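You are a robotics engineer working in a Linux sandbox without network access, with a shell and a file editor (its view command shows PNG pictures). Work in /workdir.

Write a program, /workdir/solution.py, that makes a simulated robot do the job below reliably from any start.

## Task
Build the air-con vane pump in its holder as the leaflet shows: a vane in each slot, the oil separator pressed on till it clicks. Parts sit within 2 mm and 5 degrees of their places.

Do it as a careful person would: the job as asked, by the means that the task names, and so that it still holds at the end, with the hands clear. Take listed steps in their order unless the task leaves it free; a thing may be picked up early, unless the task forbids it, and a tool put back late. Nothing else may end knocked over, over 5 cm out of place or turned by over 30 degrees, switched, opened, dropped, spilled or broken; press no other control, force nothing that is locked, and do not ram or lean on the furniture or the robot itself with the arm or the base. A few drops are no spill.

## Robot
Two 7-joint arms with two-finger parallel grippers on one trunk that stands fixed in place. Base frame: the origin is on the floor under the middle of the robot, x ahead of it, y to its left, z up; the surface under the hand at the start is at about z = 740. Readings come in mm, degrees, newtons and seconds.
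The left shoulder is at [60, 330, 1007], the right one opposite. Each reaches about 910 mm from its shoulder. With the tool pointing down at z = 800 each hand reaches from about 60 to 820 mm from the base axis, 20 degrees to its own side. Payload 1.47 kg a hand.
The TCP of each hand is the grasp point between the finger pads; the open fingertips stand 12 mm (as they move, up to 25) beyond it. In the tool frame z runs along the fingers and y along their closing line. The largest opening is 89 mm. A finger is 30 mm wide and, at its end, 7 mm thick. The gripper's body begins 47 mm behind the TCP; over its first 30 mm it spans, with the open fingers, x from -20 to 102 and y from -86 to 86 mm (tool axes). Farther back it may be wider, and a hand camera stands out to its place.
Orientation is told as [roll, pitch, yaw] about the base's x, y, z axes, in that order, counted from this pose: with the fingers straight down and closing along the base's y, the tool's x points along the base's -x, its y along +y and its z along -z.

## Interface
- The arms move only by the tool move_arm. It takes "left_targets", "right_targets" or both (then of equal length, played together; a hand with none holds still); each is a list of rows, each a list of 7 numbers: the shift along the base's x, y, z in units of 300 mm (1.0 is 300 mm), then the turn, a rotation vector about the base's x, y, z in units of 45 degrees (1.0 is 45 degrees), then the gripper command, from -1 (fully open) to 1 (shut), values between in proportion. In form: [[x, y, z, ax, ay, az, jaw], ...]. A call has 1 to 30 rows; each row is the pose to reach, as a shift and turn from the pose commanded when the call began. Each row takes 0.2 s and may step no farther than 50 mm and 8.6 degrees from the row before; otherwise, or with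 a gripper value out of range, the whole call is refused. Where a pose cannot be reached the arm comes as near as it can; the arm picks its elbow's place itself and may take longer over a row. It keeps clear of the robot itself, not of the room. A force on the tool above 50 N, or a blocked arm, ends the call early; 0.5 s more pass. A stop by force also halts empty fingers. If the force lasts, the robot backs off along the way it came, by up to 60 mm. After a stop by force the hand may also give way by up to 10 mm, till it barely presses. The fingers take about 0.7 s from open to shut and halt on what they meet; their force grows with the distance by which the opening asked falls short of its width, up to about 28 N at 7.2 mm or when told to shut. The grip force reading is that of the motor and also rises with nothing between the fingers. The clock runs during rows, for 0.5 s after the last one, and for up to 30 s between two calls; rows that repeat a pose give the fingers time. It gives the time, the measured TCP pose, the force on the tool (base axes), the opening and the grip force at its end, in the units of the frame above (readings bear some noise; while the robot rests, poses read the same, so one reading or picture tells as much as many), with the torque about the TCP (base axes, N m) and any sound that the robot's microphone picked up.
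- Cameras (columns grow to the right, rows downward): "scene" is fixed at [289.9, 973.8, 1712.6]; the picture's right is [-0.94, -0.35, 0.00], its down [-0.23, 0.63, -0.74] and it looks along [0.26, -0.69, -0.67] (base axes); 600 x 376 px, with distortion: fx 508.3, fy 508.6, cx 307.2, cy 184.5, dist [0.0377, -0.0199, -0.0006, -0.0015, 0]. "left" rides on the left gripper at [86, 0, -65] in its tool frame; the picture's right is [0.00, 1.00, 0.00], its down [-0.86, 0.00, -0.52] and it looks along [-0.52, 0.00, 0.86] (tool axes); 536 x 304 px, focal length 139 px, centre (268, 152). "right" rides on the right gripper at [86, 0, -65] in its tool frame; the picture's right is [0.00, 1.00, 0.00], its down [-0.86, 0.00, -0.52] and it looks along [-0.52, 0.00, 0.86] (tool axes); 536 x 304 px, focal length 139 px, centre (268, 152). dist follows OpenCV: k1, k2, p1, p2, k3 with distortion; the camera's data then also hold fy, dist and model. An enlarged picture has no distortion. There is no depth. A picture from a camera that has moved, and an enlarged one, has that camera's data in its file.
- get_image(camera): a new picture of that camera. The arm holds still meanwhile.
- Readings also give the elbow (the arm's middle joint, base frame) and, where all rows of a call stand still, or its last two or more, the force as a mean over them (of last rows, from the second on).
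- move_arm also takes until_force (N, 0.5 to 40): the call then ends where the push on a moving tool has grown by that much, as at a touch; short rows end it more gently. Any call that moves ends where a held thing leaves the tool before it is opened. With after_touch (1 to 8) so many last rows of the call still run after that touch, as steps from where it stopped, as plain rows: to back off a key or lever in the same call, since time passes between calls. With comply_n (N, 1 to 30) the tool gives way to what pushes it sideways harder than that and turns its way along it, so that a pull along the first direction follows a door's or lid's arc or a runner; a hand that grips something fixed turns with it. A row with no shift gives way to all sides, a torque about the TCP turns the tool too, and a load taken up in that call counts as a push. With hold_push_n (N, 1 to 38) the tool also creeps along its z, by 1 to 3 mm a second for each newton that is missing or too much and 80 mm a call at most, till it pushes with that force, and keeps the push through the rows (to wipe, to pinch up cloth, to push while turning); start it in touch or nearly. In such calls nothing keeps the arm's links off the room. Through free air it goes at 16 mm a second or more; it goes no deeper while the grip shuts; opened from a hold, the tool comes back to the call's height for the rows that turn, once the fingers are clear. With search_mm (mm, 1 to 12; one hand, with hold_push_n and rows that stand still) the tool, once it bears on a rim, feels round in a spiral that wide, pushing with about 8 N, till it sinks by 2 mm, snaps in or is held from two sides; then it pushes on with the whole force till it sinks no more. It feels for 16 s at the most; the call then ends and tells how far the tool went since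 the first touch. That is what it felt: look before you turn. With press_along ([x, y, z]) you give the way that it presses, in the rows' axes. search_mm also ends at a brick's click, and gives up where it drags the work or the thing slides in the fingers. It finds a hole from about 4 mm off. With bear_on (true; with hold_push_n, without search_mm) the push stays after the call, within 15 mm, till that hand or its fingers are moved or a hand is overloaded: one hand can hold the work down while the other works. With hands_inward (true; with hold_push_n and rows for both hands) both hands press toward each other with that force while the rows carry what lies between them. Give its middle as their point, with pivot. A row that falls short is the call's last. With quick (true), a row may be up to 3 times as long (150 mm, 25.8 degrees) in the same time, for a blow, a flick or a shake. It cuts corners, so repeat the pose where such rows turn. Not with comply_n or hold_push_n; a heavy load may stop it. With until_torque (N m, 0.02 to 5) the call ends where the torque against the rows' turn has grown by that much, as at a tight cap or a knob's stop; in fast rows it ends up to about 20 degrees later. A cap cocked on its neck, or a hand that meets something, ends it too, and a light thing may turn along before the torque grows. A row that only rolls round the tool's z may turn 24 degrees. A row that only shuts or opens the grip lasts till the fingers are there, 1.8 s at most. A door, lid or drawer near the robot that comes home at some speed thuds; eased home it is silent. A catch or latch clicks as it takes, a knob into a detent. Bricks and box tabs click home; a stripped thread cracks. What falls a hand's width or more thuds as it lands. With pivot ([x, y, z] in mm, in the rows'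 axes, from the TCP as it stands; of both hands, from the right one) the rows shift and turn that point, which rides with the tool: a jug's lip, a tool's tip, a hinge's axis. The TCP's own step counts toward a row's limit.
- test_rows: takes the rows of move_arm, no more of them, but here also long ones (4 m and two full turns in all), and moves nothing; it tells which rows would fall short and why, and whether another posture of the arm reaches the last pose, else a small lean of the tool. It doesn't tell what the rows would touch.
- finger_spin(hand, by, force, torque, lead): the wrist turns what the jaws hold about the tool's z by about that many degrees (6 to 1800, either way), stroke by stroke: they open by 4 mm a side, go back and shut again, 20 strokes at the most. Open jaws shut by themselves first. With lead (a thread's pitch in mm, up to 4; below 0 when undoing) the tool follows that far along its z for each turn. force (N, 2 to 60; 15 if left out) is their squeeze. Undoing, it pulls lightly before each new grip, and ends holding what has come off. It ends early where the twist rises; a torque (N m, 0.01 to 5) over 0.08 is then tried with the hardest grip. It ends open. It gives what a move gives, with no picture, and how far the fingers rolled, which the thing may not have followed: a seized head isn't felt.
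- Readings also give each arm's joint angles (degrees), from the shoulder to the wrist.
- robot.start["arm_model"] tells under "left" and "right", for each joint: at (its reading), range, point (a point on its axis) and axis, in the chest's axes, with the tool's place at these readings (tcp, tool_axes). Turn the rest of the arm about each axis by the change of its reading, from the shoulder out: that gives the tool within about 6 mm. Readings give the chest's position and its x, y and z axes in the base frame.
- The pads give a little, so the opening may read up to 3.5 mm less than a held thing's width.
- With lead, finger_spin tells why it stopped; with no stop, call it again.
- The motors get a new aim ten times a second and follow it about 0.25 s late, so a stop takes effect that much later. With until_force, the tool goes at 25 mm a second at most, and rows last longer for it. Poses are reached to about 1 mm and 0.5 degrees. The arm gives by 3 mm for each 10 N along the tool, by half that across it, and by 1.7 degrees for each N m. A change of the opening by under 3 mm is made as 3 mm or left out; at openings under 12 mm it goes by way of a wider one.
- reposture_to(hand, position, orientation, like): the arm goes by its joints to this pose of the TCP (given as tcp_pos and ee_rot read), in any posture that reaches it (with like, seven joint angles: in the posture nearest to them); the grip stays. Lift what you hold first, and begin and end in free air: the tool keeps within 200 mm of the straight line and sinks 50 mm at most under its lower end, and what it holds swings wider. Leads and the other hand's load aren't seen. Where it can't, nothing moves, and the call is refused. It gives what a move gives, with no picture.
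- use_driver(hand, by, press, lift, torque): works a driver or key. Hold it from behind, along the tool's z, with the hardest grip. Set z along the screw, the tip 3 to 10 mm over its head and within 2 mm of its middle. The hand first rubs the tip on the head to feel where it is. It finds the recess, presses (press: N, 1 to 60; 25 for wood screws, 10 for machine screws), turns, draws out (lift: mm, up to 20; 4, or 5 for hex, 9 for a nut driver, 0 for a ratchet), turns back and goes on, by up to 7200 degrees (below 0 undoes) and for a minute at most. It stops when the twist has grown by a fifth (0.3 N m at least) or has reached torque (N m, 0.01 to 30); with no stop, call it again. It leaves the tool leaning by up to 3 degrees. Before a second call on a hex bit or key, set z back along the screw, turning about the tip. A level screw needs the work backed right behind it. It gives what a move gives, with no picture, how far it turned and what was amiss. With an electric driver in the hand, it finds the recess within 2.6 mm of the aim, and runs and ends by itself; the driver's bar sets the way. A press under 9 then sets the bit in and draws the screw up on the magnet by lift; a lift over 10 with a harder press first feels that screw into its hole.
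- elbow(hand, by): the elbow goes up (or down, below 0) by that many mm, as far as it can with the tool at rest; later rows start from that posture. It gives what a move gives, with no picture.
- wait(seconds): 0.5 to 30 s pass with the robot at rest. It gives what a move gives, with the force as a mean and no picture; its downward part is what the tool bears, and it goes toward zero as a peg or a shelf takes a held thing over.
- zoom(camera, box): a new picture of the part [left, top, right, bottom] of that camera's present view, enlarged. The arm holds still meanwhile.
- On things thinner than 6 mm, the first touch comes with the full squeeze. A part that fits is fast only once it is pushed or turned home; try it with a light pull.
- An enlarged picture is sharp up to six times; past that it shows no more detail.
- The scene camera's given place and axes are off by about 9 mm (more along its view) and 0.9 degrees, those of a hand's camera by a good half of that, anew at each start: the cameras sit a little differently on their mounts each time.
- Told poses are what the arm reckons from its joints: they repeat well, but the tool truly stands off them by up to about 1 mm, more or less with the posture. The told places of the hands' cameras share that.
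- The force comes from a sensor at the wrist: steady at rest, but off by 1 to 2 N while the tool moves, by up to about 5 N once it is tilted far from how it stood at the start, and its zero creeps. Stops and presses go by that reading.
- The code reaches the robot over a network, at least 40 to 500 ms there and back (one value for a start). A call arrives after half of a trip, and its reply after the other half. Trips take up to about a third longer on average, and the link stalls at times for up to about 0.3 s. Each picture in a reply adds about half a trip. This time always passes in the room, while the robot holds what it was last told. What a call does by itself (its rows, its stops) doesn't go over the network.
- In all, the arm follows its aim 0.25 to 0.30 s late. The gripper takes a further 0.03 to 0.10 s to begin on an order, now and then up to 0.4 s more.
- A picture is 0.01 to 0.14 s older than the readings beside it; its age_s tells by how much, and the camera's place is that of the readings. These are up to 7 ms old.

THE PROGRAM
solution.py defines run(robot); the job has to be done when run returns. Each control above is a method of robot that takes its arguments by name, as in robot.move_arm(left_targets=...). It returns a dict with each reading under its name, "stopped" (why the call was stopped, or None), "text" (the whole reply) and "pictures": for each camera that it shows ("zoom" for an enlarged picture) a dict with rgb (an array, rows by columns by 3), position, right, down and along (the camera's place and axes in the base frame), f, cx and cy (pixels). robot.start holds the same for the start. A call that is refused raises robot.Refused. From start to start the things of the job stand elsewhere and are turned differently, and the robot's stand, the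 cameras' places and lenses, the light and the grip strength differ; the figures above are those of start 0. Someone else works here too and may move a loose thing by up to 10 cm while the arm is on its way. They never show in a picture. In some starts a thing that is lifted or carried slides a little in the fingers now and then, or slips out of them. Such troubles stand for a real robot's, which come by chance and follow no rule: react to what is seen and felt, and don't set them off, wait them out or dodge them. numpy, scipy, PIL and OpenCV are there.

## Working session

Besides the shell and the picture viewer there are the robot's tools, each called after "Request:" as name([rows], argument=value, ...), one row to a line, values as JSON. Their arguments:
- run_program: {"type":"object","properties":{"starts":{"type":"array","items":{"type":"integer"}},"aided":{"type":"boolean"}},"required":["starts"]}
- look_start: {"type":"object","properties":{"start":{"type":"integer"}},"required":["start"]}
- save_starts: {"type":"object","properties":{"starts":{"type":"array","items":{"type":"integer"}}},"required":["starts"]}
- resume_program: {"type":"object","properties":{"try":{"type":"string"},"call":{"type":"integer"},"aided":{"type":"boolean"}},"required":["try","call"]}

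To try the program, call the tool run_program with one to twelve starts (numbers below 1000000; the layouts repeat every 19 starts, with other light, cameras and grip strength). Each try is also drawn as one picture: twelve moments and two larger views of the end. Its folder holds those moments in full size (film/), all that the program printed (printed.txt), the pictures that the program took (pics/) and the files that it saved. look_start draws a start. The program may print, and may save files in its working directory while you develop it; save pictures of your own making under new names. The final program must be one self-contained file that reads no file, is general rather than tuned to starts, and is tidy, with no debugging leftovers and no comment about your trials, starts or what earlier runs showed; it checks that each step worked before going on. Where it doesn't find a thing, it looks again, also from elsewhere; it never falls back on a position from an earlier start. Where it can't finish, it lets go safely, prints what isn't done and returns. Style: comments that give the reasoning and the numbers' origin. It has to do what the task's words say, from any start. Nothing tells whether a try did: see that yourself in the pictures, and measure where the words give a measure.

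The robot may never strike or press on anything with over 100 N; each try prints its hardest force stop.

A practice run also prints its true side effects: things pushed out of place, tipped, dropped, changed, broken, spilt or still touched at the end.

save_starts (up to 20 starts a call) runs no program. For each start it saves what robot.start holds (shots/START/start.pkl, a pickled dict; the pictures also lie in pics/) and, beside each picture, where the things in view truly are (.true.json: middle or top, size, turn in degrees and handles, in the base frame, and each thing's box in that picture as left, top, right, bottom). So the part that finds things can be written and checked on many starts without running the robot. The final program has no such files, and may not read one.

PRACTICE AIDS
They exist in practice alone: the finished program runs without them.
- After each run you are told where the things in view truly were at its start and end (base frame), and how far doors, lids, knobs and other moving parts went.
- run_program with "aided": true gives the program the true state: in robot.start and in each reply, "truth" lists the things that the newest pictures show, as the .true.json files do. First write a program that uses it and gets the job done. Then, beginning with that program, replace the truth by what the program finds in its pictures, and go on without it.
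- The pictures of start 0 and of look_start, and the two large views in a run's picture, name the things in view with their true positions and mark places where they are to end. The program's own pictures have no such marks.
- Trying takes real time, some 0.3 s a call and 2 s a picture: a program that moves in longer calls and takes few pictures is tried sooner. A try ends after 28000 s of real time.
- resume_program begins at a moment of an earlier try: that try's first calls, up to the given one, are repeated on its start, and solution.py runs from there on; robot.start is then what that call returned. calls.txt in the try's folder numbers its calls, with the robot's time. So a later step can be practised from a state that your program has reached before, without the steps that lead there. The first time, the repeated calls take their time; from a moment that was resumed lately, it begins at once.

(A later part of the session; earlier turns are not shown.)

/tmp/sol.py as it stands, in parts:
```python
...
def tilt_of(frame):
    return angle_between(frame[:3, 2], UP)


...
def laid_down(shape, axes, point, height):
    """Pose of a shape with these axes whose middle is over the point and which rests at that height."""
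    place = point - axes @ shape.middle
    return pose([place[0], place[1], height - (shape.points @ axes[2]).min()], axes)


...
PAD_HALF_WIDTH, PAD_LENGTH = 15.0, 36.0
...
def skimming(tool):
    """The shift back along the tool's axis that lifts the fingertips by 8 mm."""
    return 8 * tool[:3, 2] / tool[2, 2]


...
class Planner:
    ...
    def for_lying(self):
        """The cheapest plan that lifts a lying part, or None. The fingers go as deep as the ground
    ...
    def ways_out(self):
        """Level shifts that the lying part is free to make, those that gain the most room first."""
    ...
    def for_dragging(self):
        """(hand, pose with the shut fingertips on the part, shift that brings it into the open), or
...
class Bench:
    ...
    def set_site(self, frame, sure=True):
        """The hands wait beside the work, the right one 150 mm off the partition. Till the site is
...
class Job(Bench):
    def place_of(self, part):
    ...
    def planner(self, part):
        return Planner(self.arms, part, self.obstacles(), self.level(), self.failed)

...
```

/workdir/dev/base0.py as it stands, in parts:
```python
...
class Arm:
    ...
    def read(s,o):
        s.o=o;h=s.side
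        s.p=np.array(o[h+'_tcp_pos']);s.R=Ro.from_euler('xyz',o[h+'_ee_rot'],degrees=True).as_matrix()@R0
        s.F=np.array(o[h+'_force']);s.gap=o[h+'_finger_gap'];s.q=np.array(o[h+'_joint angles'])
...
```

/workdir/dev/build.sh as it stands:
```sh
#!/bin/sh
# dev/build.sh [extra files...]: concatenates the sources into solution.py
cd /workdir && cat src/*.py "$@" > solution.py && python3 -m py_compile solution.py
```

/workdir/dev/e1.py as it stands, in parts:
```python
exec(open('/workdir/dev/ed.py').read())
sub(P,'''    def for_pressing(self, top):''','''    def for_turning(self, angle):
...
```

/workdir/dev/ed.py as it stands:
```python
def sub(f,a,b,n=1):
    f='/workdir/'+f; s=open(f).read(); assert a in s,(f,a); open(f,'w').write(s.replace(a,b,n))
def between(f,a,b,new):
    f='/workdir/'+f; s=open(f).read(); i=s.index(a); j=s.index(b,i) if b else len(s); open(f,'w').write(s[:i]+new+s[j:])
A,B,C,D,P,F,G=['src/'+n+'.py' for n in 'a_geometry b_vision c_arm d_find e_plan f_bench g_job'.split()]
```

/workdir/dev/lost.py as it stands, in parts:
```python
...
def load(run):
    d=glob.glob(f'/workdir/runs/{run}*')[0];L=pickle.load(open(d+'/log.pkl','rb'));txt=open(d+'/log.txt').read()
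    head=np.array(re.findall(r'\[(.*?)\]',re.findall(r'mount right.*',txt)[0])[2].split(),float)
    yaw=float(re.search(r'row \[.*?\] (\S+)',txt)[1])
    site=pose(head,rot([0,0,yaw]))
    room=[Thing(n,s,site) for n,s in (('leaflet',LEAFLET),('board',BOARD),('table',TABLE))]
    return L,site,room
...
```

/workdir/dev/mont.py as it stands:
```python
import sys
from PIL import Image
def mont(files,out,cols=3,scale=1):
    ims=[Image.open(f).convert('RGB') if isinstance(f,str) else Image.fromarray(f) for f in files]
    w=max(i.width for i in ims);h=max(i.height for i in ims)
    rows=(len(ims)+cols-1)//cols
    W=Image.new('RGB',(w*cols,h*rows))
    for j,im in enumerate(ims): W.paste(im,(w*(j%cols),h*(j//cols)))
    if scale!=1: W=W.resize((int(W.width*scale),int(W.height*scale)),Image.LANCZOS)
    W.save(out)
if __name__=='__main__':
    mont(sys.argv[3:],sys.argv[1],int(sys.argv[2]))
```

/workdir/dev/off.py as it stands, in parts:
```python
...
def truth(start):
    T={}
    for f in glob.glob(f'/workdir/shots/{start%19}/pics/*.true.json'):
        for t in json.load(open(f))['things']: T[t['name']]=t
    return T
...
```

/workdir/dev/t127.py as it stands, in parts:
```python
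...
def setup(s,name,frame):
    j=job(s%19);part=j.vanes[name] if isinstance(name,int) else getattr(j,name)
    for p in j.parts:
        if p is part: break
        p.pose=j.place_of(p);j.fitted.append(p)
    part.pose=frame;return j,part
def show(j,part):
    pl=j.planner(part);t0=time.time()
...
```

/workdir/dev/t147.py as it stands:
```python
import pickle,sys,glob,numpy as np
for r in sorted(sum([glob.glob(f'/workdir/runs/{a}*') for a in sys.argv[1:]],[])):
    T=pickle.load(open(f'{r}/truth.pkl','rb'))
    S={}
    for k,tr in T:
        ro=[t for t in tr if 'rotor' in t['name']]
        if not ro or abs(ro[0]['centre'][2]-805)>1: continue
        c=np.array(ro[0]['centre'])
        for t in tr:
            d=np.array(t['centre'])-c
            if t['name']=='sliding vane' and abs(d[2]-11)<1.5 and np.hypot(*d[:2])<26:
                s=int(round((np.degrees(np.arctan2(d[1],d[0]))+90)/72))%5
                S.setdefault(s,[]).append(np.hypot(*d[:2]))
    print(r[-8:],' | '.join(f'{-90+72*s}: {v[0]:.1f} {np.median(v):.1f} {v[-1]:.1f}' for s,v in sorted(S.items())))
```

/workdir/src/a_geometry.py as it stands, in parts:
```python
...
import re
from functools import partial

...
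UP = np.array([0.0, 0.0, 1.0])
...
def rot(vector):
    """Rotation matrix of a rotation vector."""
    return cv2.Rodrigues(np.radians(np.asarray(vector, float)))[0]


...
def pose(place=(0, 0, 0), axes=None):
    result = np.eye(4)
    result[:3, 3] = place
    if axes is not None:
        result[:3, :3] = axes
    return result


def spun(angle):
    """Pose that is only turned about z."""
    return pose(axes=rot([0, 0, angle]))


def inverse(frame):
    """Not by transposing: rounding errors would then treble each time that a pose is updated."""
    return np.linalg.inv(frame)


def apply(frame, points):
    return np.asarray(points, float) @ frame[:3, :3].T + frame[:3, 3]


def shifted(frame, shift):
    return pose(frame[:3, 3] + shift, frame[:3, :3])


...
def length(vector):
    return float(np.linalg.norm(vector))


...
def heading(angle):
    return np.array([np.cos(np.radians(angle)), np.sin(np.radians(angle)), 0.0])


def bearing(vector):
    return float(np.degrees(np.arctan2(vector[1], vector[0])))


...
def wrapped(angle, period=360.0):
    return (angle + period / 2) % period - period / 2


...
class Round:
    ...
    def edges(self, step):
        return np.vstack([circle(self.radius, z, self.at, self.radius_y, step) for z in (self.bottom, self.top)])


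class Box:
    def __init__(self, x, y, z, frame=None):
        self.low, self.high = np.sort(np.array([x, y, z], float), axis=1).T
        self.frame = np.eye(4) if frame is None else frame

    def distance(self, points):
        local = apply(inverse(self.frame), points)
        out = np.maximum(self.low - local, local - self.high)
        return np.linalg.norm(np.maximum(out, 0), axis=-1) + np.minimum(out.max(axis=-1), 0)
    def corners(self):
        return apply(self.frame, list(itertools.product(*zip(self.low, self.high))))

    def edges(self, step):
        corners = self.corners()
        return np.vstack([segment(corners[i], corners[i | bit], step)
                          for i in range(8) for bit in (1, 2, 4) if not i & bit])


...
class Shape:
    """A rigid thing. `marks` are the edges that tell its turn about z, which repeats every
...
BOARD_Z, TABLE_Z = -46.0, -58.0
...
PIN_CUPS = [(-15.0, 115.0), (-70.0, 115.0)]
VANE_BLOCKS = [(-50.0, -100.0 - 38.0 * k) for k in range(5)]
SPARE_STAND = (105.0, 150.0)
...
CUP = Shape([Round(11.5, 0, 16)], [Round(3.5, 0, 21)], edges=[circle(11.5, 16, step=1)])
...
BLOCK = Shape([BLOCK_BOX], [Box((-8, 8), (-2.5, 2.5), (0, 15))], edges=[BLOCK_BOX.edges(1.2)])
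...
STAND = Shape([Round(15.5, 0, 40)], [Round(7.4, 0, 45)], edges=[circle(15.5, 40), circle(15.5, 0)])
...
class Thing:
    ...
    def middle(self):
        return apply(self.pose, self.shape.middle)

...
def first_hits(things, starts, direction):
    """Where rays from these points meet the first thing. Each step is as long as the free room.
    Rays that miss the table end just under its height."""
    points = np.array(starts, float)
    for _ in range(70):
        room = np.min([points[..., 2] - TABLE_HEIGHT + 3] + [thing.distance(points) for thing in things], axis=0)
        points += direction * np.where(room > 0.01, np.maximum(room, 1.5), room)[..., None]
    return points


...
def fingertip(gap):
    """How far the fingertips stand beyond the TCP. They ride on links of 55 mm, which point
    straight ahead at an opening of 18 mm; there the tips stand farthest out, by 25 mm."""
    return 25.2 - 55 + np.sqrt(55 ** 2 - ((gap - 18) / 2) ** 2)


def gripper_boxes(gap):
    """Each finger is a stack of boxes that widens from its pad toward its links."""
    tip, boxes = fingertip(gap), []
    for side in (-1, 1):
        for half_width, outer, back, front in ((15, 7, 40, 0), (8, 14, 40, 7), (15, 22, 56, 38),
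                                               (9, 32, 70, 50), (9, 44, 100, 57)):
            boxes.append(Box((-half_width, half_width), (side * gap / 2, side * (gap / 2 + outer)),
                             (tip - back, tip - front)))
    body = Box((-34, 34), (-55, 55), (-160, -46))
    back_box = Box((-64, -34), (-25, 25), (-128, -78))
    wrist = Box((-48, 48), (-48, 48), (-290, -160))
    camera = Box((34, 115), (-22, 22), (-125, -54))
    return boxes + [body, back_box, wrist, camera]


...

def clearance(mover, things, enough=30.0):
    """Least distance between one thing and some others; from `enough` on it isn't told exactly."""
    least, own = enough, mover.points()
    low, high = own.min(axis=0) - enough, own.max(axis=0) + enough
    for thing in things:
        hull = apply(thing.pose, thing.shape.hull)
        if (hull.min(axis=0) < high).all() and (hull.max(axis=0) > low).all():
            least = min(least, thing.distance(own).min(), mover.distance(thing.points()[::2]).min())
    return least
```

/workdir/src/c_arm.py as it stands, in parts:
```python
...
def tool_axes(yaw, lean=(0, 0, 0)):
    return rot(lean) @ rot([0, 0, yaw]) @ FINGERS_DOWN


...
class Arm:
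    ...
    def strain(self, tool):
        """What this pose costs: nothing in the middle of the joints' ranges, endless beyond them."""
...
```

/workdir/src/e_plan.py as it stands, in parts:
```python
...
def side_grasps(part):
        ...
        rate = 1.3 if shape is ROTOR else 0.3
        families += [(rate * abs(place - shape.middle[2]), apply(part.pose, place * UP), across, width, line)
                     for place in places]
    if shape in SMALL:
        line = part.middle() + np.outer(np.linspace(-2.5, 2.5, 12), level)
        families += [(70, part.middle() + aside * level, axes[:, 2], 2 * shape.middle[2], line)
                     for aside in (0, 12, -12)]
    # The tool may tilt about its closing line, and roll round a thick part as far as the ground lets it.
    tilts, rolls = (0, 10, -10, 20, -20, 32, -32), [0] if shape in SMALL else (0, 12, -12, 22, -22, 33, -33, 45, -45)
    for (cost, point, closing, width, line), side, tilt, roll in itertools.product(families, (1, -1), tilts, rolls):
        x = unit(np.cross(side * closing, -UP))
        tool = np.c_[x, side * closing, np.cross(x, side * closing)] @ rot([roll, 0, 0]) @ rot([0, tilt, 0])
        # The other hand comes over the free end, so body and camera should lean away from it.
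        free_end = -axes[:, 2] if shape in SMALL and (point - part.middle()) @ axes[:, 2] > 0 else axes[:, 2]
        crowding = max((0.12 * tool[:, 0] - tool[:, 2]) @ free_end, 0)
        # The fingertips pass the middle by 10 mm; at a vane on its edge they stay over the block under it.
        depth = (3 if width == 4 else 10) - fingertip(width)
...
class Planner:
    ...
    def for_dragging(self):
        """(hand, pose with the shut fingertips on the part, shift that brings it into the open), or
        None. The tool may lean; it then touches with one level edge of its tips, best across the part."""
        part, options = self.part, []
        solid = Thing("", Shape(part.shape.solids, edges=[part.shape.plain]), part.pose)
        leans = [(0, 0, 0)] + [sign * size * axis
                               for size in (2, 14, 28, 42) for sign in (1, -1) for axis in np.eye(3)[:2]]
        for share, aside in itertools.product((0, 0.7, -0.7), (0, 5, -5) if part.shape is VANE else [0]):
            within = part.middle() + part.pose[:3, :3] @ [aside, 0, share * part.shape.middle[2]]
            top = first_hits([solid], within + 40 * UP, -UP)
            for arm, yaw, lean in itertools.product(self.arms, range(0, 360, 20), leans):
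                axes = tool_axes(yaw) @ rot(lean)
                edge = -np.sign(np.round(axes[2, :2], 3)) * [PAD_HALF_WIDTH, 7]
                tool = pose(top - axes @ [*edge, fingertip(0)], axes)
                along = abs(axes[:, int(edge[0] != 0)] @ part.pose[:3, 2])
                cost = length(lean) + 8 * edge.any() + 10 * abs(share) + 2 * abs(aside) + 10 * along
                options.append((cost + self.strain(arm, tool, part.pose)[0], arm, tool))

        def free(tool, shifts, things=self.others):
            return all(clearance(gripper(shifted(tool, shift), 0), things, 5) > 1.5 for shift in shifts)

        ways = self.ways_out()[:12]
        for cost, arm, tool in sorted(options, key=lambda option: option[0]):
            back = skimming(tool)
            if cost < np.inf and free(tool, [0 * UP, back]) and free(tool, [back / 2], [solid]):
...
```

```bash
cd /workdir; ls runs/052_start180 runs/052_start183; python3 dev/t147.py 052; grep -c eased runs/052*/log.txt; grep -h eased runs/052*/log.txt | awk '{print $NF}' | sort -n | tr '\n' ' '
```

```text
runs/052_start180:
calls.txt
film.png
joints.txt
log.txt
printed.txt
solution.py
truth.pkl

runs/052_start183:
calls.txt
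film.png
joints.txt
log.txt
printed.txt
solution.py
truth.pkl
start162 -90: 17.0 17.0 17.0 | -18: 16.8 16.8 16.8 | 54: 17.8 17.2 17.2 | 126: 19.4 19.4 19.4 | 198: 18.7 18.7 18.7
start165 -90: 17.0 17.0 17.0 | -18: 17.1 17.1 17.1 | 54: 17.8 17.0 17.0 | 126: 17.2 15.8 15.8 | 198: 16.8 16.8 16.8
start172 -90: 17.0 17.0 17.0 | -18: 19.0 18.0 18.0 | 54: 16.4 16.4 17.2 | 126: 17.8 17.2 17.2 | 198: 17.7 17.7 17.7
start180 
start181 -90: 17.0 17.0 17.0 | -18: 18.0 18.0 18.0 | 54: 17.2 17.8 17.8 | 126: 16.6 16.6 17.5 | 198: 17.7 17.7 17.7
start182 -90: 17.0 17.0 17.0 | -18: 16.8 17.1 17.1 | 54: 18.4 18.4 18.4 | 126: 15.8 16.6 16.6 | 198: 17.7 17.7 17.7
start183 -90: 18.0 17.0 17.0 | -18: 18.0 17.7 17.7 | 54: 19.4 19.4 19.4 | 126: 17.2 17.2 17.2 | 198: 17.7 17.7 17.7
start184 -90: 17.1 17.0 17.0 | -18: 17.1 16.6 17.1 | 54: 17.8 17.8 18.4 | 126: 18.9 18.4 18.4 | 198: 18.7 17.5 17.5
start185 -90: 18.0 18.0 18.0 | -18: 17.1 17.1 17.1 | 54: 17.2 17.0 17.0 | 126: 18.0 17.2 17.2 | 198: 17.7 16.8 16.8
start186 -90: 17.0 17.0 17.0 | -18: 17.7 17.7 17.7 | 54: 17.2 17.2 17.2 | 126: 18.6 18.6 18.6 | 198: 18.0 16.8 16.8
runs/052_start162/log.txt:5
runs/052_start165/log.txt:5
runs/052_start172/log.txt:5
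runs/052_start180/log.txt:0
runs/052_start181/log.txt:5
runs/052_start182/log.txt:5
runs/052_start183/log.txt:5
runs/052_start184/log.txt:5
runs/052_start185/log.txt:5
runs/052_start186/log.txt:5
-2.47 -2.15 -2.14 -1.66 -1.64 -1.38 -1.30 -1.29 -1.24 -1.18 -1.18 -1.11 -1.09 -1.05 -1.04 -1.03 -0.97 -0.97 -0.90 -0.88 -0.88 -0.88 -0.86 -0.84 -0.83 -0.83 -0.81 -0.80 -0.80 -0.77 -0.71 -0.57 -0.40 -0.20 -0.17 -0.13 -0.07 -0.02 0.13 0.20 0.26 0.30 0.40 0.48 0.54 
```

```bash
cd /workdir; sed -n '/plan vane 1/,$p' runs/052_start180/log.txt | cut -c1-190 | head -120
```

```text
[469s c287 v52] plan vane 1 left [ 7.5  -0.   48.75] 0.00 16 4
[480s c290 v53] measure vane 1 [647.75  40.99 752.29] [ 0.37  0.87 90.53] 0.86
[490s c298 v53] gripped vane 1 3.90 4 [ 0.9 -0.4 -0.5]
[492s c299 v53] lifted 3.90 [ 0.  -0.3 -0.7]
[494s c300 v53]    # move_arm heard: thud stopped in row 4 (left hand): the held thing left the tool; the commanded pose is now the measured one
[494s c300 v53] TROUBLE the vane 1 has slipped out of the fingers
[530s c322 v56] patch 3 [648.31  40.89 770.06] 5 (0.25 [649.95  39.93 759.95] 0.00 ['vane 1'])
[573s c328 v57] measure vane 1 [646.82  40.04 752.37] [-0.83  0.95 90.38] 0.42
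[584s c334 v59] patch 1 [647.85 119.95 780.  ] 1 (0.95 [650.03 127.58 759.6 ] 90.00 ['vane 1'])
[596s c343 v62] patch 3 [650.03 127.58 759.6 ] 5 (0.83 [649.43 128.08 759.61] 90.00 ['vane 1'])
[636s c352 v65] patch 3 [649.43 128.08 759.61] 5 (0.83 [649.59 127.24 759.6 ] 90.00 ['vane 1'])
[636s c352 v65] TROUBLE no hand can take the vane 1 as it lies
[677s c362 v68] patch 3 [649.59 127.24 759.6 ] 5 (0.64 [649.54 128.01 759.61] 90.00 ['vane 1'])
[677s c362 v68] TROUBLE no hand can take the vane 1 as it lies
[718s c372 v71] patch 3 [649.54 128.01 759.61] 5 (0.85 [649.69 127.97 759.62] 90.00 ['vane 1'])
[718s c372 v71] TROUBLE no hand can take the vane 1 as it lies
[759s c382 v74] patch 3 [649.69 127.97 759.62] 5 (0.91 [649.57 127.27 761.16] 97.55 ['vane 1'])
[759s c382 v74] TROUBLE no hand can take the vane 1 as it lies
[801s c392 v77] patch 3 [649.57 127.27 761.16] 5 (0.85 [649.47 127.89 759.59] 90.00 ['vane 1'])
[801s c392 v77] TROUBLE no hand can take the vane 1 as it lies
[842s c402 v80] patch 3 [649.47 127.89 759.59] 5 (0.88 [649.41 127.24 759.61] 90.00 ['vane 1'])
[842s c402 v80] TROUBLE no hand can take the vane 1 as it lies
[885s c412 v83] patch 3 [649.41 127.24 759.61] 5 (0.90 [649.84 127.75 759.71] 90.00 ['vane 1'])
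[885s c412 v83] TROUBLE no hand can take the vane 1 as it lies
[927s c422 v86] patch 3 [649.84 127.75 759.71] 5 (0.87 [649.72 127.81 759.5 ] 90.00 ['vane 1'])
[927s c422 v86] TROUBLE no hand can take the vane 1 as it lies
[969s c432 v89] patch 3 [649.72 127.81 759.5 ] 5 (0.89 [649.58 127.32 759.59] 90.00 ['vane 1'])
[969s c432 v89] TROUBLE no hand can take the vane 1 as it lies
[1010s c442 v92] patch 3 [649.58 127.32 759.59] 5 (0.89 [649.61 127.71 759.43] 90.00 ['vane 1'])
[1010s c442 v92] TROUBLE no hand can take the vane 1 as it lies
[1052s c452 v95] patch 3 [649.61 127.71 759.43] 5 (0.88 [649.48 127.81 759.61] 90.00 ['vane 1'])
[1052s c452 v95] TROUBLE no hand can take the vane 1 as it lies
[1094s c462 v98] patch 3 [649.48 127.81 759.61] 5 (0.89 [649.71 127.19 759.63] 90.00 ['vane 1'])
[1094s c462 v98] TROUBLE no hand can take the vane 1 as it lies
[1136s c472 v101] patch 3 [649.71 127.19 759.63] 5 (0.87 [649.73 127.93 759.52] 90.00 ['vane 1'])
[1136s c472 v101] TROUBLE no hand can take the vane 1 as it lies
[1179s c482 v104] patch 3 [649.73 127.93 759.52] 5 (0.87 [649.7  127.79 759.66] 90.00 ['vane 1'])
[1179s c482 v104] TROUBLE no hand can take the vane 1 as it lies
[1223s c492 v107] patch 3 [649.7  127.79 759.66] 5 (0.92 [649.69 127.44 759.76] 90.00 ['vane 1'])
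[1223s c492 v107] TROUBLE no hand can take the vane 1 as it lies
[1265s c502 v110] patch 3 [649.69 127.44 759.76] 5 (0.86 [649.82 127.55 759.62] 90.00 ['vane 1'])
[1265s c502 v110] TROUBLE no hand can take the vane 1 as it lies
[1306s c512 v113] patch 3 [649.82 127.55 759.62] 5 (0.87 [649.82 127.08 759.43] 90.00 ['vane 1'])
[1306s c512 v113] TROUBLE no hand can take the vane 1 as it lies
[1348s c522 v116] patch 3 [649.82 127.08 759.43] 5 (0.88 [649.58 127.73 759.56] 90.00 ['vane 1'])
[1348s c522 v116] TROUBLE no hand can take the vane 1 as it lies
[1389s c532 v119] patch 3 [649.58 127.73 759.56] 5 (0.93 [649.67 127.56 759.46] 90.00 ['vane 1'])
[1389s c532 v119] TROUBLE no hand can take the vane 1 as it lies
[1389s c532 v119] Traceback (most recent call last): |   File "solution.py", line 2448, in run |     job.build() |     ~~~~~~~~~^^ |   File "solution.py", line 2430, in build |     self.fit(
[1425s c533 v119] end; cpu 1651.18 elbow min y -351.90
```

```bash
cd /workdir; python3 - <<'E'
import pickle
T=pickle.load(open('runs/052_start180/truth.pkl','rb'))
for t in T[-1][1]: print(t)
E
cat dev/off.py; ls shots | head -30; grep -n "def for_dragging" -B22 src/e_plan.py | head -5; ls dev | tail -20
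```

```text
{'name': 'dowel pin', 'centre': [660.0, 139.0, 816.0], 'size': [6.0, 6.0, 54.0], 'yaw': -105.0, 'tilt': 0, 'foot_top_z': [789.0, 843.0]}
{'name': 'dowel pin', 'centre': [735.0, 141.0, 816.0], 'size': [6.0, 6.0, 54.0], 'yaw': -104.0, 'tilt': 0, 'foot_top_z': [789.0, 843.0]}
{'name': 'oval-bore cylinder', 'centre': [698.0, 140.0, 816.0], 'size': [92.0, 92.0, 36.0], 'yaw': 91.0, 'tilt': 0, 'foot_top_z': [798.0, 834.0]}
{'name': 'slotted rotor', 'centre': [698.0, 140.0, 805.0], 'size': [50.0, 50.0, 94.0], 'yaw': 127.0, 'tilt': 0, 'foot_top_z': [758.0, 852.0]}
{'name': 'sliding vane', 'centre': [648.0, 126.0, 759.0], 'size': [15.0, 4.0, 36.0], 'yaw': 1.0, 'tilt': 90, 'foot_top_z': [752.0, 767.0]}
{'name': 'sliding vane', 'centre': [647.0, 2.0, 770.0], 'size': [15.0, 4.0, 36.0], 'yaw': -90.0, 'tilt': 0, 'foot_top_z': [752.0, 787.0]}
{'name': 'sliding vane', 'centre': [647.0, -36.0, 770.0], 'size': [15.0, 4.0, 36.0], 'yaw': -90.0, 'tilt': 0, 'foot_top_z': [752.0, 787.0]}
{'name': 'sliding vane', 'centre': [647.0, -74.0, 770.0], 'size': [15.0, 4.0, 36.0], 'yaw': -90.0, 'tilt': 0, 'foot_top_z': [752.0, 787.0]}
{'name': 'sliding vane', 'centre': [647.0, -112.0, 770.0], 'size': [15.0, 4.0, 36.0], 'yaw': -90.0, 'tilt': 0, 'foot_top_z': [752.0, 787.0]}
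{'name': 'compressor rear plate', 'centre': [727.0, -200.0, 753.0], 'size': [92.0, 92.0, 26.0], 'yaw': -120.0, 'tilt': 0, 'foot_top_z': [740.0, 766.0]}
{'name': 'oil separator', 'centre': [538.0, 21.0, 758.0], 'size': [40.0, 40.0, 36.0], 'yaw': -48.0, 'tilt': 0, 'foot_top_z': [740.0, 776.0]}
{'name': 'compressor front head', 'centre': [697.0, 140.0, 776.0], 'size': [92.0, 92.0, 44.0], 'yaw': -89.0, 'tilt': 0, 'foot_top_z': [754.0, 798.0]}
{'name': 'red work board', 'centre': [727.0, 140.0, 766.0], 'size': [550.0, 300.0, 52.0], 'yaw': -90.0, 'tilt': 0, 'foot_top_z': [740.0, 792.0]}
{'name': 'vane pump leaflet', 'centre': [996.0, 152.0, 873.0], 'size': [420.0, 193.0, 265.0], 'yaw': -92.0, 'tilt': 0, 'foot_top_z': [740.0, 1005.0]}
"""offline helpers"""
import glob,json,pickle,sys,numpy as np,cv2
sys.path.insert(0,'/workdir/dev')
from mont import mont
np.set_printoptions(precision=2,suppress=True,linewidth=200)
src=''.join(open(f).read() for f in sorted(glob.glob('/workdir/src/*.py')))
open('/tmp/sol.py','w').write(src)
exec(compile(src,'/tmp/sol.py','exec'))
class FA: pass
def mkview(e,mount=None):
    a=FA();a.gap=e['gap'];a.tool=e['tool'] if 'tool' in e else pose(e['p'],e['R']);a.mount=mount if mount is not None else e.get('mount',NOMINAL_MOUNT);a.side=e['side']
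    return View(e['pic'],a)
def truth(start):
    T={}
    for f in glob.glob(f'/workdir/shots/{start%19}/pics/*.true.json'):
        for t in json.load(open(f))['things']: T[t['name']]=t
    return T
HEADS={1:(697,90),4:(697,90)}
def head_of(start):
    T=truth(start)
    if 'compressor front head' in T: return np.array(T['compressor front head']['centre'][:2])
    return np.array(HEADS[start%19],float)
def draw(view,things,k=2,others=(),img=None):
    im=cv2.resize(view.rgb if img is None else img,None,fx=k,fy=k,interpolation=cv2.INTER_CUBIC)
    for t in things:
        e=visible_edges(view,t,[o for o in [*things,*others] if o is not t])
        for p in view.project(apply(t.pose,e[:,:3])):
            cv2.circle(im,tuple(np.round((p+.5)*k*16-8).astype(int)),12,(0,255,0),-1,cv2.LINE_AA,4)
    return im
0
1
10
109
11
12
13
14
15
16
17
18
19
2
20
21
22
23
24
25
26
27
28
29
3
30
31
32
33
34
208-            if contact > 2 and self.room(tool, width) > 0.2 and cost < least:
209-                best, least = Plan(arm, inverse(part.pose) @ tool, width), cost
210-        return best
211-
212-    def ways_out(self):
t133.py
t134.py
t135.py
t136.py
t137.py
t140.py
t141.py
t142.py
t143.py
t144.py
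t145.py
t146.py
t147.py
t97.py
t97b.py
vm.py
vm2.py
x1.py
x2.py
x3.py
```

View /workdir/runs/052_start180/film.png

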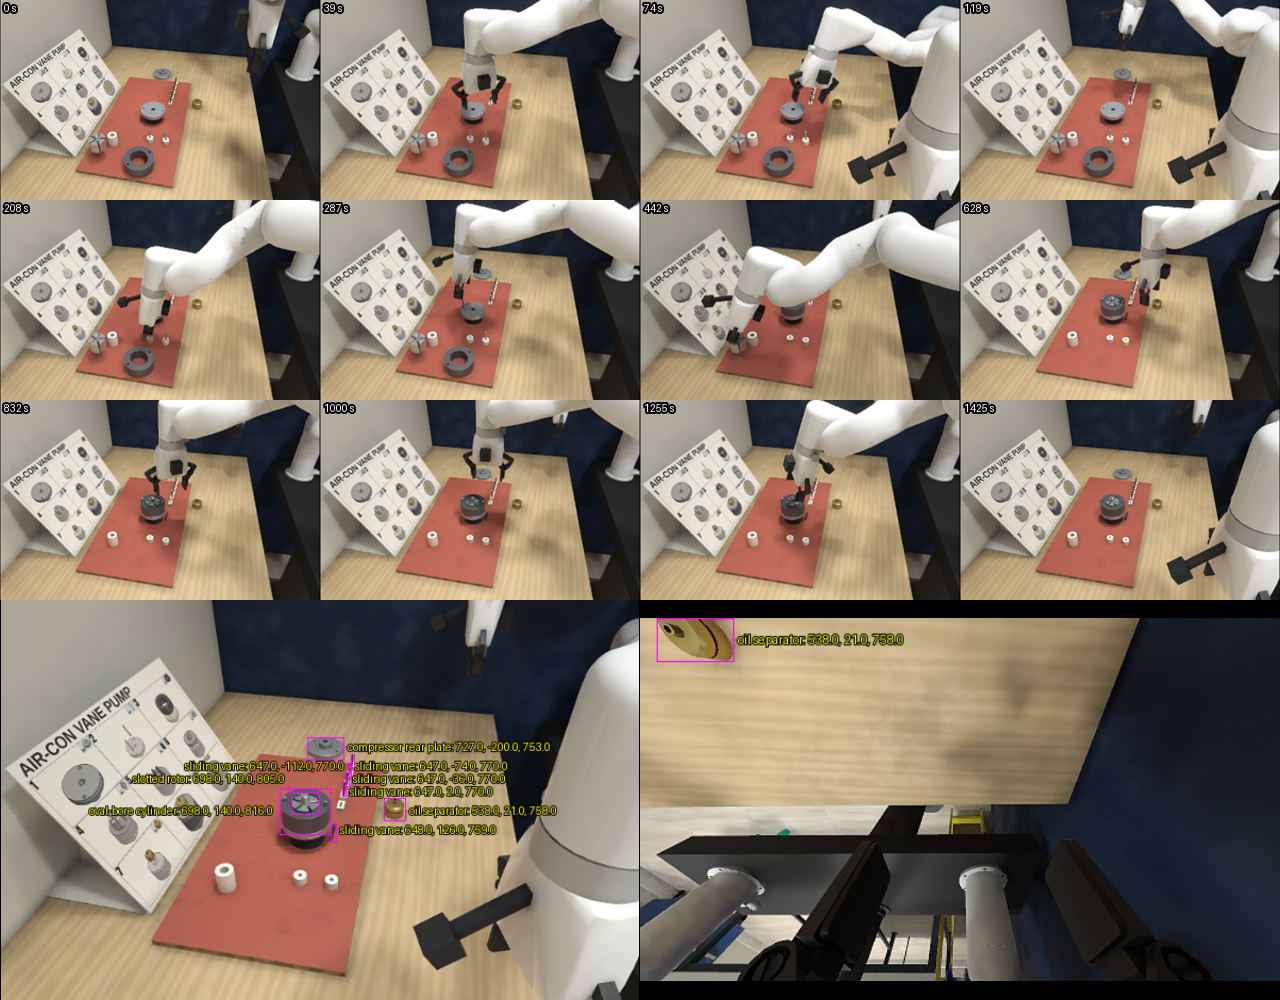

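```bash
cd /workdir; nproc; rm -rf src_v11; cp -r src src_v11; cat > dev/t148.py <<'E'
import os; os.environ['OMP_NUM_THREADS']=os.environ['OPENBLAS_NUM_THREADS']='1'
exec(open('/workdir/dev/off.py').read())
import time, multiprocessing as mp
class R:
    def __init__(s,n): s.start=pickle.load(open(f'/workdir/shots/{n}/start.pkl','rb')); s.Refused=Exception
L={0:(647,90),1:(697,90),5:(647,-10),7:(597,-60),8:(647,-60),9:(697,140),2:(597,90),12:(597,40)}
def scene(n,nfit):
    j=Job(R(n));j.set_site(pose([*L[n],798]));j.head.pose=j.site.copy()
    for parts, shape, spots, turn in ((j.pins, CUP, PIN_CUPS, 0), (j.vanes, BLOCK, VANE_BLOCKS, 90)):
        for part, spot in zip(parts, spots):
            part.pose = j.site @ pose([*spot, BOARD_Z]) @ spun(turn); j.holders[part] = Thing("holder", shape, part.pose)
    j.fixtures = [*j.holders.values(), Thing("stand", STAND, j.site @ pose([*SPARE_STAND, BOARD_Z]))]
    for p in j.parts[:nfit]:
        p.pose=j.place_of(p); j.fitted.append(p)
    return j
def lay(j,p,xy,yaw,edge):
    axes=rot([0,0,yaw])@(rot([0,90,0]) if edge else rot([0,90,0])@rot([0,0,90]))
    p.pose=laid_down(p.shape,axes,apply(j.site,[*xy,BOARD_Z]),752)
def case(k):
    rng=np.random.default_rng(k)
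    if k==0:
        n=9;j=scene(9,4);p=j.vanes[0];xy,yaw,edge=np.array([-48,-13.]),91,True;lay(j,p,xy,yaw,edge)
    else:
        n=rng.choice(list(L)); pin=k%4==0
        j=scene(n,0 if pin else 4);p=j.pins[0] if pin else j.vanes[0]
        while True:
            xy=(rng.uniform(36,62)*heading(rng.uniform(60,250) if pin else rng.uniform(130,320)))[:2];yaw=rng.uniform(0,180);edge=rng.random()<0.3
            lay(j,p,xy,yaw,edge)
            if clearance(p,[j.head])>0.1: break
    t=time.process_time(); pl=j.planner(p); a=pl.for_lying(); b=None if a else pl.for_dragging()
    return k,n,p.name[:5],round(length(xy)),round(bearing(xy)),round(abs(wrapped(yaw-bearing(xy),180))),edge,('grip %d %d'%(a.width,180-tilt_of(p.pose@a.grasp)) if a else 'drag %d'%(180-tilt_of(b[1])) if b else 'NONE'),round(time.process_time()-t)
if __name__=='__main__':
    ks=eval(sys.argv[1])
    with mp.Pool(int(os.environ.get('NP',os.cpu_count()))) as P_:
        res=P_.map(case,ks,1)
    for r in sorted(res,key=lambda r:r[3]):
        if r[7]=='NONE' or len(sys.argv)>2: print(*r)
    print('none',[r[0] for r in res if r[7]=='NONE'],'drag',sum('drag' in r[7] for r in res),'of',len(res))
E
time timeout 560 python3 dev/t148.py "range(60)"
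```

```text
2
real	9m20.011s
user	0m0.560s
sys	0m0.165s
```

```bash
cd /workdir; pkill -f t148.py; sleep 1; ps aux | grep -c t148; ls dev/t148.py src_v11; cat > dev/t149.py <<'E'
import sys
s=open('/workdir/dev/t148.py').read().split("if __name__")[0]
exec(s)
import cProfile,pstats
pr=cProfile.Profile();pr.enable();print(case(int(sys.argv[1])));pr.disable()
pstats.Stats(pr).sort_stats('cumtime').print_stats(18)
E
time timeout 300 python3 dev/t149.py 0 | cut -c1-130 | head -40
```

```text
1
dev/t148.py

src_v11:
a_geometry.py
b_vision.py
c_arm.py
d_find.py
e_plan.py
f_bench.py
g_job.py
(0, 9, 'vane ', 50, -165, 76, True, 'NONE', 57)
         36350330 function calls (36286029 primitive calls) in 57.464 seconds

   Ordered by: cumulative time
   List reduced from 229 to 18 due to restriction <18>

   ncalls  tottime  percall  cumtime  percall filename:lineno(function)
        1    0.001    0.001   57.464   57.464 <string>:19(case)
        1    0.211    0.211   47.612   47.612 /tmp/sol.py:1387(for_dragging)
   209918    0.333    0.000   42.323    0.000 /tmp/sol.py:299(distance)
   209918    1.446    0.000   36.727    0.000 /tmp/sol.py:190(distance)
     2463    0.036    0.000   29.437    0.012 /tmp/sol.py:1405(free)
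82023/22911    0.049    0.000   29.409    0.001 {built-in method builtins.all}
     4926    0.081    0.000   29.392    0.006 /tmp/sol.py:1406(<genexpr>)
   520228    6.364    0.000   29.013    0.000 /tmp/sol.py:143(distance)
     3438    0.505    0.000   28.566    0.008 /tmp/sol.py:363(clearance)
        1    0.014    0.014   16.711   16.711 /tmp/sol.py:1369(ways_out)
      125    0.228    0.002   16.388    0.131 /tmp/sol.py:314(first_hits)
   730256    0.812    0.000   13.452    0.000 /tmp/sol.py:59(inverse)
     3315    0.159    0.000   10.384    0.003 /tmp/sol.py:356(gripper)
        1    0.014    0.014    9.836    9.836 /tmp/sol.py:1347(for_lying)
43446/38283    0.046    0.000    9.749    0.000 {built-in method builtins.min}
      550    0.009    0.000    9.672    0.018 /tmp/sol.py:1292(room)
     1278    0.020    0.000    9.641    0.008 /tmp/sol.py:1295(<genexpr>)


real	0m59.008s
user	0m58.073s
sys	0m0.152s
```

```bash
cd /workdir; cat > dev/e2.py <<'E'
exec(open('/workdir/dev/ed.py').read())
sub(A,'''        self.frame = np.eye(4) if frame is None else frame

    def distance(self, points):
        local = apply(inverse(self.frame), points)
''','''        self.frame = np.eye(4) if frame is None else frame

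    def distance(self, points):
        local = (points - self.frame[:3, 3]) @ self.frame[:3, :3]
''')
sub(A,"from functools import partial","from functools import lru_cache, partial")
between(A,"def gripper_boxes(gap):","def clearance(",'''@lru_cache(maxsize=64)
def gripper_shape(gap):
    """Each finger is a stack of boxes that widens from its pad toward its links."""
    tip, boxes = fingertip(gap), []
    for side in (-1, 1):
        for half_width, outer, back, front in ((15, 7, 40, 0), (8, 14, 40, 7), (15, 22, 56, 38),
                                               (9, 32, 70, 50), (9, 44, 100, 57)):
            boxes.append(Box((-half_width, half_width), (side * gap / 2, side * (gap / 2 + outer)),
                             (tip - back, tip - front)))
    body = Box((-34, 34), (-55, 55), (-160, -46))
    back_box = Box((-64, -34), (-25, 25), (-128, -78))
    wrist = Box((-48, 48), (-48, 48), (-290, -160))
    camera = Box((34, 115), (-22, 22), (-125, -54))
    boxes += [body, back_box, wrist, camera]
    outline = [np.c_[box.corners(), np.zeros((8, 3))] for box in boxes]
    return Shape(boxes, edges=outline + [boxes[0].edges(5), boxes[5].edges(5)])


def gripper(tool, gap):
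    return Thing("gripper", gripper_shape(float(gap)), tool)


''')
sub(A,'''        points += direction * np.where(room > 0.01, np.maximum(room, 1.5), room)[..., None]
''','''        if np.abs(room).max() < 0.001:
            break
        points += direction * np.where(room > 0.01, np.maximum(room, 1.5), room)[..., None]
''')
E
python3 dev/e2.py; grep -n "gripper_boxes" src/*.py; timeout 300 python3 dev/t149.py 0 | cut -c1-130 | head -22; (timeout 1500 python3 dev/t148.py "range(48)" v > /tmp/cov0.txt 2>&1 &)
```

```text
(0, 9, 'vane ', 50, -165, 76, True, 'NONE', 22)
         7926527 function calls (7921314 primitive calls) in 22.224 seconds

   Ordered by: cumulative time
   List reduced from 230 to 18 due to restriction <18>

   ncalls  tottime  percall  cumtime  percall filename:lineno(function)
        1    0.001    0.001   22.224   22.224 <string>:19(case)
     3438    0.405    0.000   19.777    0.006 /tmp/sol.py:365(clearance)
    51666    0.089    0.000   18.100    0.000 /tmp/sol.py:299(distance)
        1    0.219    0.219   17.046   17.046 /tmp/sol.py:1389(for_dragging)
    51666    0.540    0.000   16.333    0.000 /tmp/sol.py:190(distance)
     2463    0.022    0.000   14.872    0.006 /tmp/sol.py:1407(free)
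     4926    0.022    0.000   14.845    0.003 /tmp/sol.py:1408(<genexpr>)
2679/2655    0.005    0.000   14.844    0.006 {built-in method builtins.all}
   346212    6.087    0.000   13.542    0.000 /tmp/sol.py:143(distance)
  1049141    6.028    0.000    6.028    0.000 {method 'reduce' of 'numpy.ufunc' objects}
        1    0.014    0.014    5.172    5.172 /tmp/sol.py:1349(for_lying)
43446/38283    0.035    0.000    5.070    0.000 {built-in method builtins.min}
      550    0.008    0.000    4.998    0.009 /tmp/sol.py:1294(room)
     1278    0.006    0.000    4.969    0.004 /tmp/sol.py:1297(<genexpr>)
```

```bash
for i in $(seq 56); do grep -q "^none" /tmp/cov0.txt && break; sleep 10; done; cat /tmp/cov0.txt
```

```text
16 8 dowel 37 -134 72 True NONE 7
20 12 dowel 38 79 81 False NONE 6
2 2 vane  44 -75 88 False drag 41 30
27 0 vane  44 153 85 False drag 41 24
14 1 vane  45 -96 71 False drag 41 16
17 9 vane  46 -149 79 False drag 41 15
24 7 dowel 47 169 78 False drag 1 3
35 0 vane  48 -52 43 True drag 1 7
37 1 vane  48 -44 55 True NONE 9
4 9 dowel 49 -115 51 False drag 1 4
11 1 vane  49 -116 59 True drag 1 7
0 9 vane  50 -165 76 True NONE 20
26 2 vane  50 168 58 False drag 41 24
39 12 vane  50 156 79 False drag 41 27
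3 2 vane  51 -90 82 True drag 1 8
32 12 dowel 51 132 74 False grip 54 0 2
33 12 vane  51 -57 77 False drag 41 25
21 5 vane  52 -95 69 False drag 41 18
23 0 vane  53 154 46 False drag 41 19
38 1 vane  53 -154 69 False drag 41 19
40 8 dowel 54 -121 48 False drag 0 4
18 12 vane  55 -177 12 False drag 28 16
28 9 dowel 55 151 82 False grip 54 0 2
46 8 vane  55 -63 27 False drag 28 13
25 8 vane  56 158 60 False drag 41 21
41 9 vane  56 154 5 False drag 28 13
45 12 vane  56 -79 6 False drag 1 14
47 0 vane  56 -142 20 False drag 1 12
5 9 vane  57 -132 4 True grip 4 9 1
15 12 vane  57 -165 7 False drag 1 9
13 12 vane  58 -76 57 True drag 0 7
29 12 vane  58 -110 36 False drag 1 16
44 9 dowel 58 91 30 False grip 6 0 0
7 12 vane  59 -83 57 False drag 1 16
30 0 vane  59 -168 8 False drag 1 9
34 0 vane  59 176 59 False drag 28 22
9 7 vane  60 -67 52 True grip 4 19 2
19 8 vane  60 -178 9 False grip 15 0 0
36 7 dowel 60 101 51 True grip 6 0 0
1 7 vane  61 157 13 False grip 15 0 1
6 7 vane  61 -73 34 True grip 4 9 1
10 2 vane  61 -73 46 False drag 1 11
12 8 dowel 61 96 64 False grip 54 0 1
42 0 vane  61 -85 47 True drag 0 7
43 8 vane  61 -71 13 False grip 15 0 1
8 9 dowel 62 121 21 False grip 6 0 0
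22 2 vane  62 -68 39 True drag 0 6
31 8 vane  62 -120 34 False drag 1 11
none [0, 16, 20, 37] drag 32 of 48
```

```bash
cd /workdir; sed -i 's/for size in (2, 14, 28, 42) for sign/for size in (2, 14, 28, 42, 52) for sign/' src/e_plan.py; timeout 500 python3 dev/t148.py "[0,37,16,20]" v; cp src_v11/e_plan.py src/e_plan.py; sed -i 's/tilts, rolls = (0, 10, -10, 20, -20, 32, -32)/tilts, rolls = (0, 10, -10, 20, -20, 32, -32, 45, -45)/' src/e_plan.py;  timeout 500 python3 dev/t148.py "[0,37,16,20]" v; cp src_v11/e_plan.py src/e_plan.py
```

```text
16 8 dowel 37 -134 72 True drag 51 8
20 12 dowel 38 79 81 False NONE 6
37 1 vane  48 -44 55 True NONE 11
0 9 vane  50 -165 76 True NONE 23
none [0, 37, 20] drag 1 of 4
16 8 dowel 37 -134 72 True NONE 8
20 12 dowel 38 79 81 False NONE 6
37 1 vane  48 -44 55 True NONE 9
0 9 vane  50 -165 76 True NONE 19
none [0, 37, 16, 20] drag 0 of 4
```

```bash
cd /workdir; cat > dev/t150.py <<'E'
import sys
s=open('/workdir/dev/t148.py').read().split("if __name__")[0].replace("    t=time.process_time()","    return j,p\n    t=0")
exec(s)
for k in eval(sys.argv[1]):
    j,part=case(k); self=j.planner(part)
    ways=self.ways_out(); print(k,part.middle()-j.site[:3,3],'ways',len(ways),[(round(length(w)),round(bearing(w))) for w in ways[:12]])
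    solid = Thing("", Shape(part.shape.solids, edges=[part.shape.plain]), part.pose)
    res=[]
    for share in (0,.7,-.7):
        within = part.middle() + part.pose[:3, :3] @ [0, 0, share * part.shape.middle[2]]
        top = first_hits([solid], within + 40 * UP, -UP)
        for yaw,size,sign,ax in itertools.product(range(0,360,20),(2,14,28,42,52),(1,-1),(0,1)):
            axes = tool_axes(yaw) @ rot(sign*size*np.eye(3)[ax])
            edge = -np.sign(np.round(axes[2, :2], 3)) * [PAD_HALF_WIDTH, 7]
            for off in (0,11,-11) if ax==0 else (0,):
                tool = pose(top - axes @ [edge[0]+off,edge[1], fingertip(0)], axes)
                c=min(self.strain(a,tool,part.pose)[0] for a in j.arms)
                if c<np.inf:
                    r=clearance(gripper(tool,0),self.others,8)
                    if r>0: res.append((round(r,1),round(clearance(gripper(shifted(tool,skimming(tool)),0),self.others,8),1),round(clearance(gripper(shifted(tool,skimming(tool)/2),0),[solid],8),1),share,yaw,sign*size,ax,off,round(c)))
    print(top)
    for r in sorted([r for r in res if r[7]==0])[::-1][:8]+sorted([r for r in res if r[7]])[::-1][:8]: print(*r)
E
timeout 500 python3 dev/t150.py "[0,37]"
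```

```text
0 [-48.   -13.   -38.65] ways 116 [(72, 160), (72, 180), (72, -160), (72, -140), (64, -160), (64, 180), (64, -140), (72, -120), (64, 160), (56, -160), (56, 180), (72, 140)]
[649.22 114.58 766.85]
1.1 8 4.2 -0.7 300 -52 0 0 5
1.1 8 4.2 -0.7 120 52 0 0 0
3.7 4.6 4.0 -0.7 220 -52 0 11 5
3.7 4.6 4.0 -0.7 40 52 0 -11 8
3.3 3.6 4.0 -0.7 220 -42 0 11 9
2.9 5.7 4.0 -0.7 240 -52 0 11 2
2.9 5.7 4.0 -0.7 60 52 0 -11 28
2.6 8 4.0 -0.7 320 -52 0 -11 5
2.6 8 4.0 -0.7 140 52 0 11 0
2.6 7.1 4.6 -0.7 260 -52 0 11 1
37 [ 34.5  -32.95 -38.65] ways 101 [(72, -60), (72, -40), (72, -20), (72, -80), (64, -40), (64, -60), (72, 0), (64, -20), (64, -80), (56, -40), (56, -60), (72, -100)]
[719.33  54.56 766.85]
5.2 6.3 4.0 0.7 160 52 0 -11 2
4.8 5.1 4.0 0.7 160 42 0 -11 2
```

```bash
cd /workdir; cat > dev/e3.py <<'E'
exec(open('/workdir/dev/ed.py').read())
sub(P,'''        None. The tool may lean; it then touches with one level edge of its tips, best across the part."""''',
'''        None. The tool may lean; it then touches with one level edge of its tips, best across the part.
        Under the head's rim it leans as far as the gripper's body allows, and may touch near a corner."""''')
sub(P,'''        leans = [(0, 0, 0)] + [sign * size * axis
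                               for size in (2, 14, 28, 42) for sign in (1, -1) for axis in np.eye(3)[:2]]
''','''        touches = [(sign * size * axis, 0) for size in (2, 14, 28, 42) for sign in (1, -1) for axis in np.eye(3)[:2]]
        touches += [((0, 0, 0), 0)] + [((size, 0, 0), off) for size in (50, -50) for off in (0, 11, -11)]
''')
sub(P,'''            for arm, yaw, lean in itertools.product(self.arms, range(0, 360, 20), leans):''','''            for arm, yaw, (lean, off) in itertools.product(self.arms, range(0, 360, 20), touches):''')
sub(P,'''                tool = pose(top - axes @ [*edge, fingertip(0)], axes)
                along = abs(axes[:, int(edge[0] != 0)] @ part.pose[:3, 2])
                cost = length(lean) + 8 * edge.any() + 10 * abs(share) + 2 * abs(aside) + 10 * along
''','''                tool = pose(top - axes @ [edge[0] + off, edge[1], fingertip(0)], axes)
                along = abs(axes[:, int(edge[0] != 0)] @ part.pose[:3, 2])
                cost = length(lean) + 8 * edge.any() + abs(off) + 10 * abs(share) + 2 * abs(aside) + 10 * along
''')
E
python3 dev/e3.py; timeout 500 python3 dev/t148.py "[0,37,16,20]" v; dev/build.sh dev/dbg.py; grep -E "TROUBLE|drag" runs/052_start183/log.txt | cut -c1-130
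```

```text
16 8 dowel 37 -134 72 True drag 50 8
20 12 dowel 38 79 81 False NONE 7
37 1 vane  48 -44 55 True drag 50 10
0 9 vane  50 -165 76 True drag 50 19
none [20] drag 3 of 4
[405s c238 v43] TROUBLE the cylinder has slipped out of the fingers
[473s c267 v47] TROUBLE the cylinder has slipped out of the fingers
[765s c451 v70] TROUBLE the vane 4 has slipped out of the fingers
[820s c472 v76] drag right 0.00 [-36.77 -30.85   0.  ]
[868s c480 v76] TROUBLE no hand can take the vane 4 as it lies
[881s c492 v79] drag right 0.00 [-36.77 -30.85   0.  ]
[922s c499 v79] TROUBLE no hand can take the vane 4 as it lies
[937s c511 v82] drag right 0.00 [-42.9 -36.    0. ]
[981s c516 v82] dragged [-41.06 -35.42  -0.7   -0.03  -0.41   0.  ] [0.6 0.8 3.8]
[984s c519 v82] TROUBLE no hand can take the vane 4 as it lies
[1064s c543 v86] TROUBLE the vane 4 has slipped out of the fingers
[1179s c581 v98] drag right 42.00 [-55.16  46.28   0.  ]
[1234s c588 v98] dragged [-51.32  45.9   -2.29   0.05  -0.31  -0.1 ] [ 0.9 -1.5  3.4]
[1237s c591 v98] TROUBLE no hand can take the vane 4 as it lies
[1350s c634 v104] TROUBLE the vane 4 has slipped out of the fingers
[1495s c681 v116] drag left 42.00 [-56.   0.   0.]
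[1544s c687 v116] dragged [-54.46   0.64  -1.56  -0.22  -0.73   0.  ] [ 0.1 -0.1  3.2]
[1547s c690 v116] TROUBLE no hand can take the vane 4 as it lies
[1568s c703 v119] drag right 0.00 [-4.    6.93  0.  ]
[1614s c712 v119] dragged [-2.37  7.22 -0.2   0.3  -0.4  -0.3 ] [ 0.3 -2.6  4.7]
[1617s c715 v119] TROUBLE no hand can take the vane 4 as it lies
[1653s c730 v122] drag right 0.00 [1.39 7.88 0.  ]
[1700s c736 v122] dragged [ 2.97  6.93 -0.26 -0.3  -0.1  -0.3 ] [-1.5 -3.5  5.1]
[1703s c739 v122] TROUBLE no hand can take the vane 4 as it lies
[1878s c822 v132] TROUBLE the vane 5 has slipped out of the fingers
[2044s c869 v145] TROUBLE the vane 5 can't change hands as it is held
```

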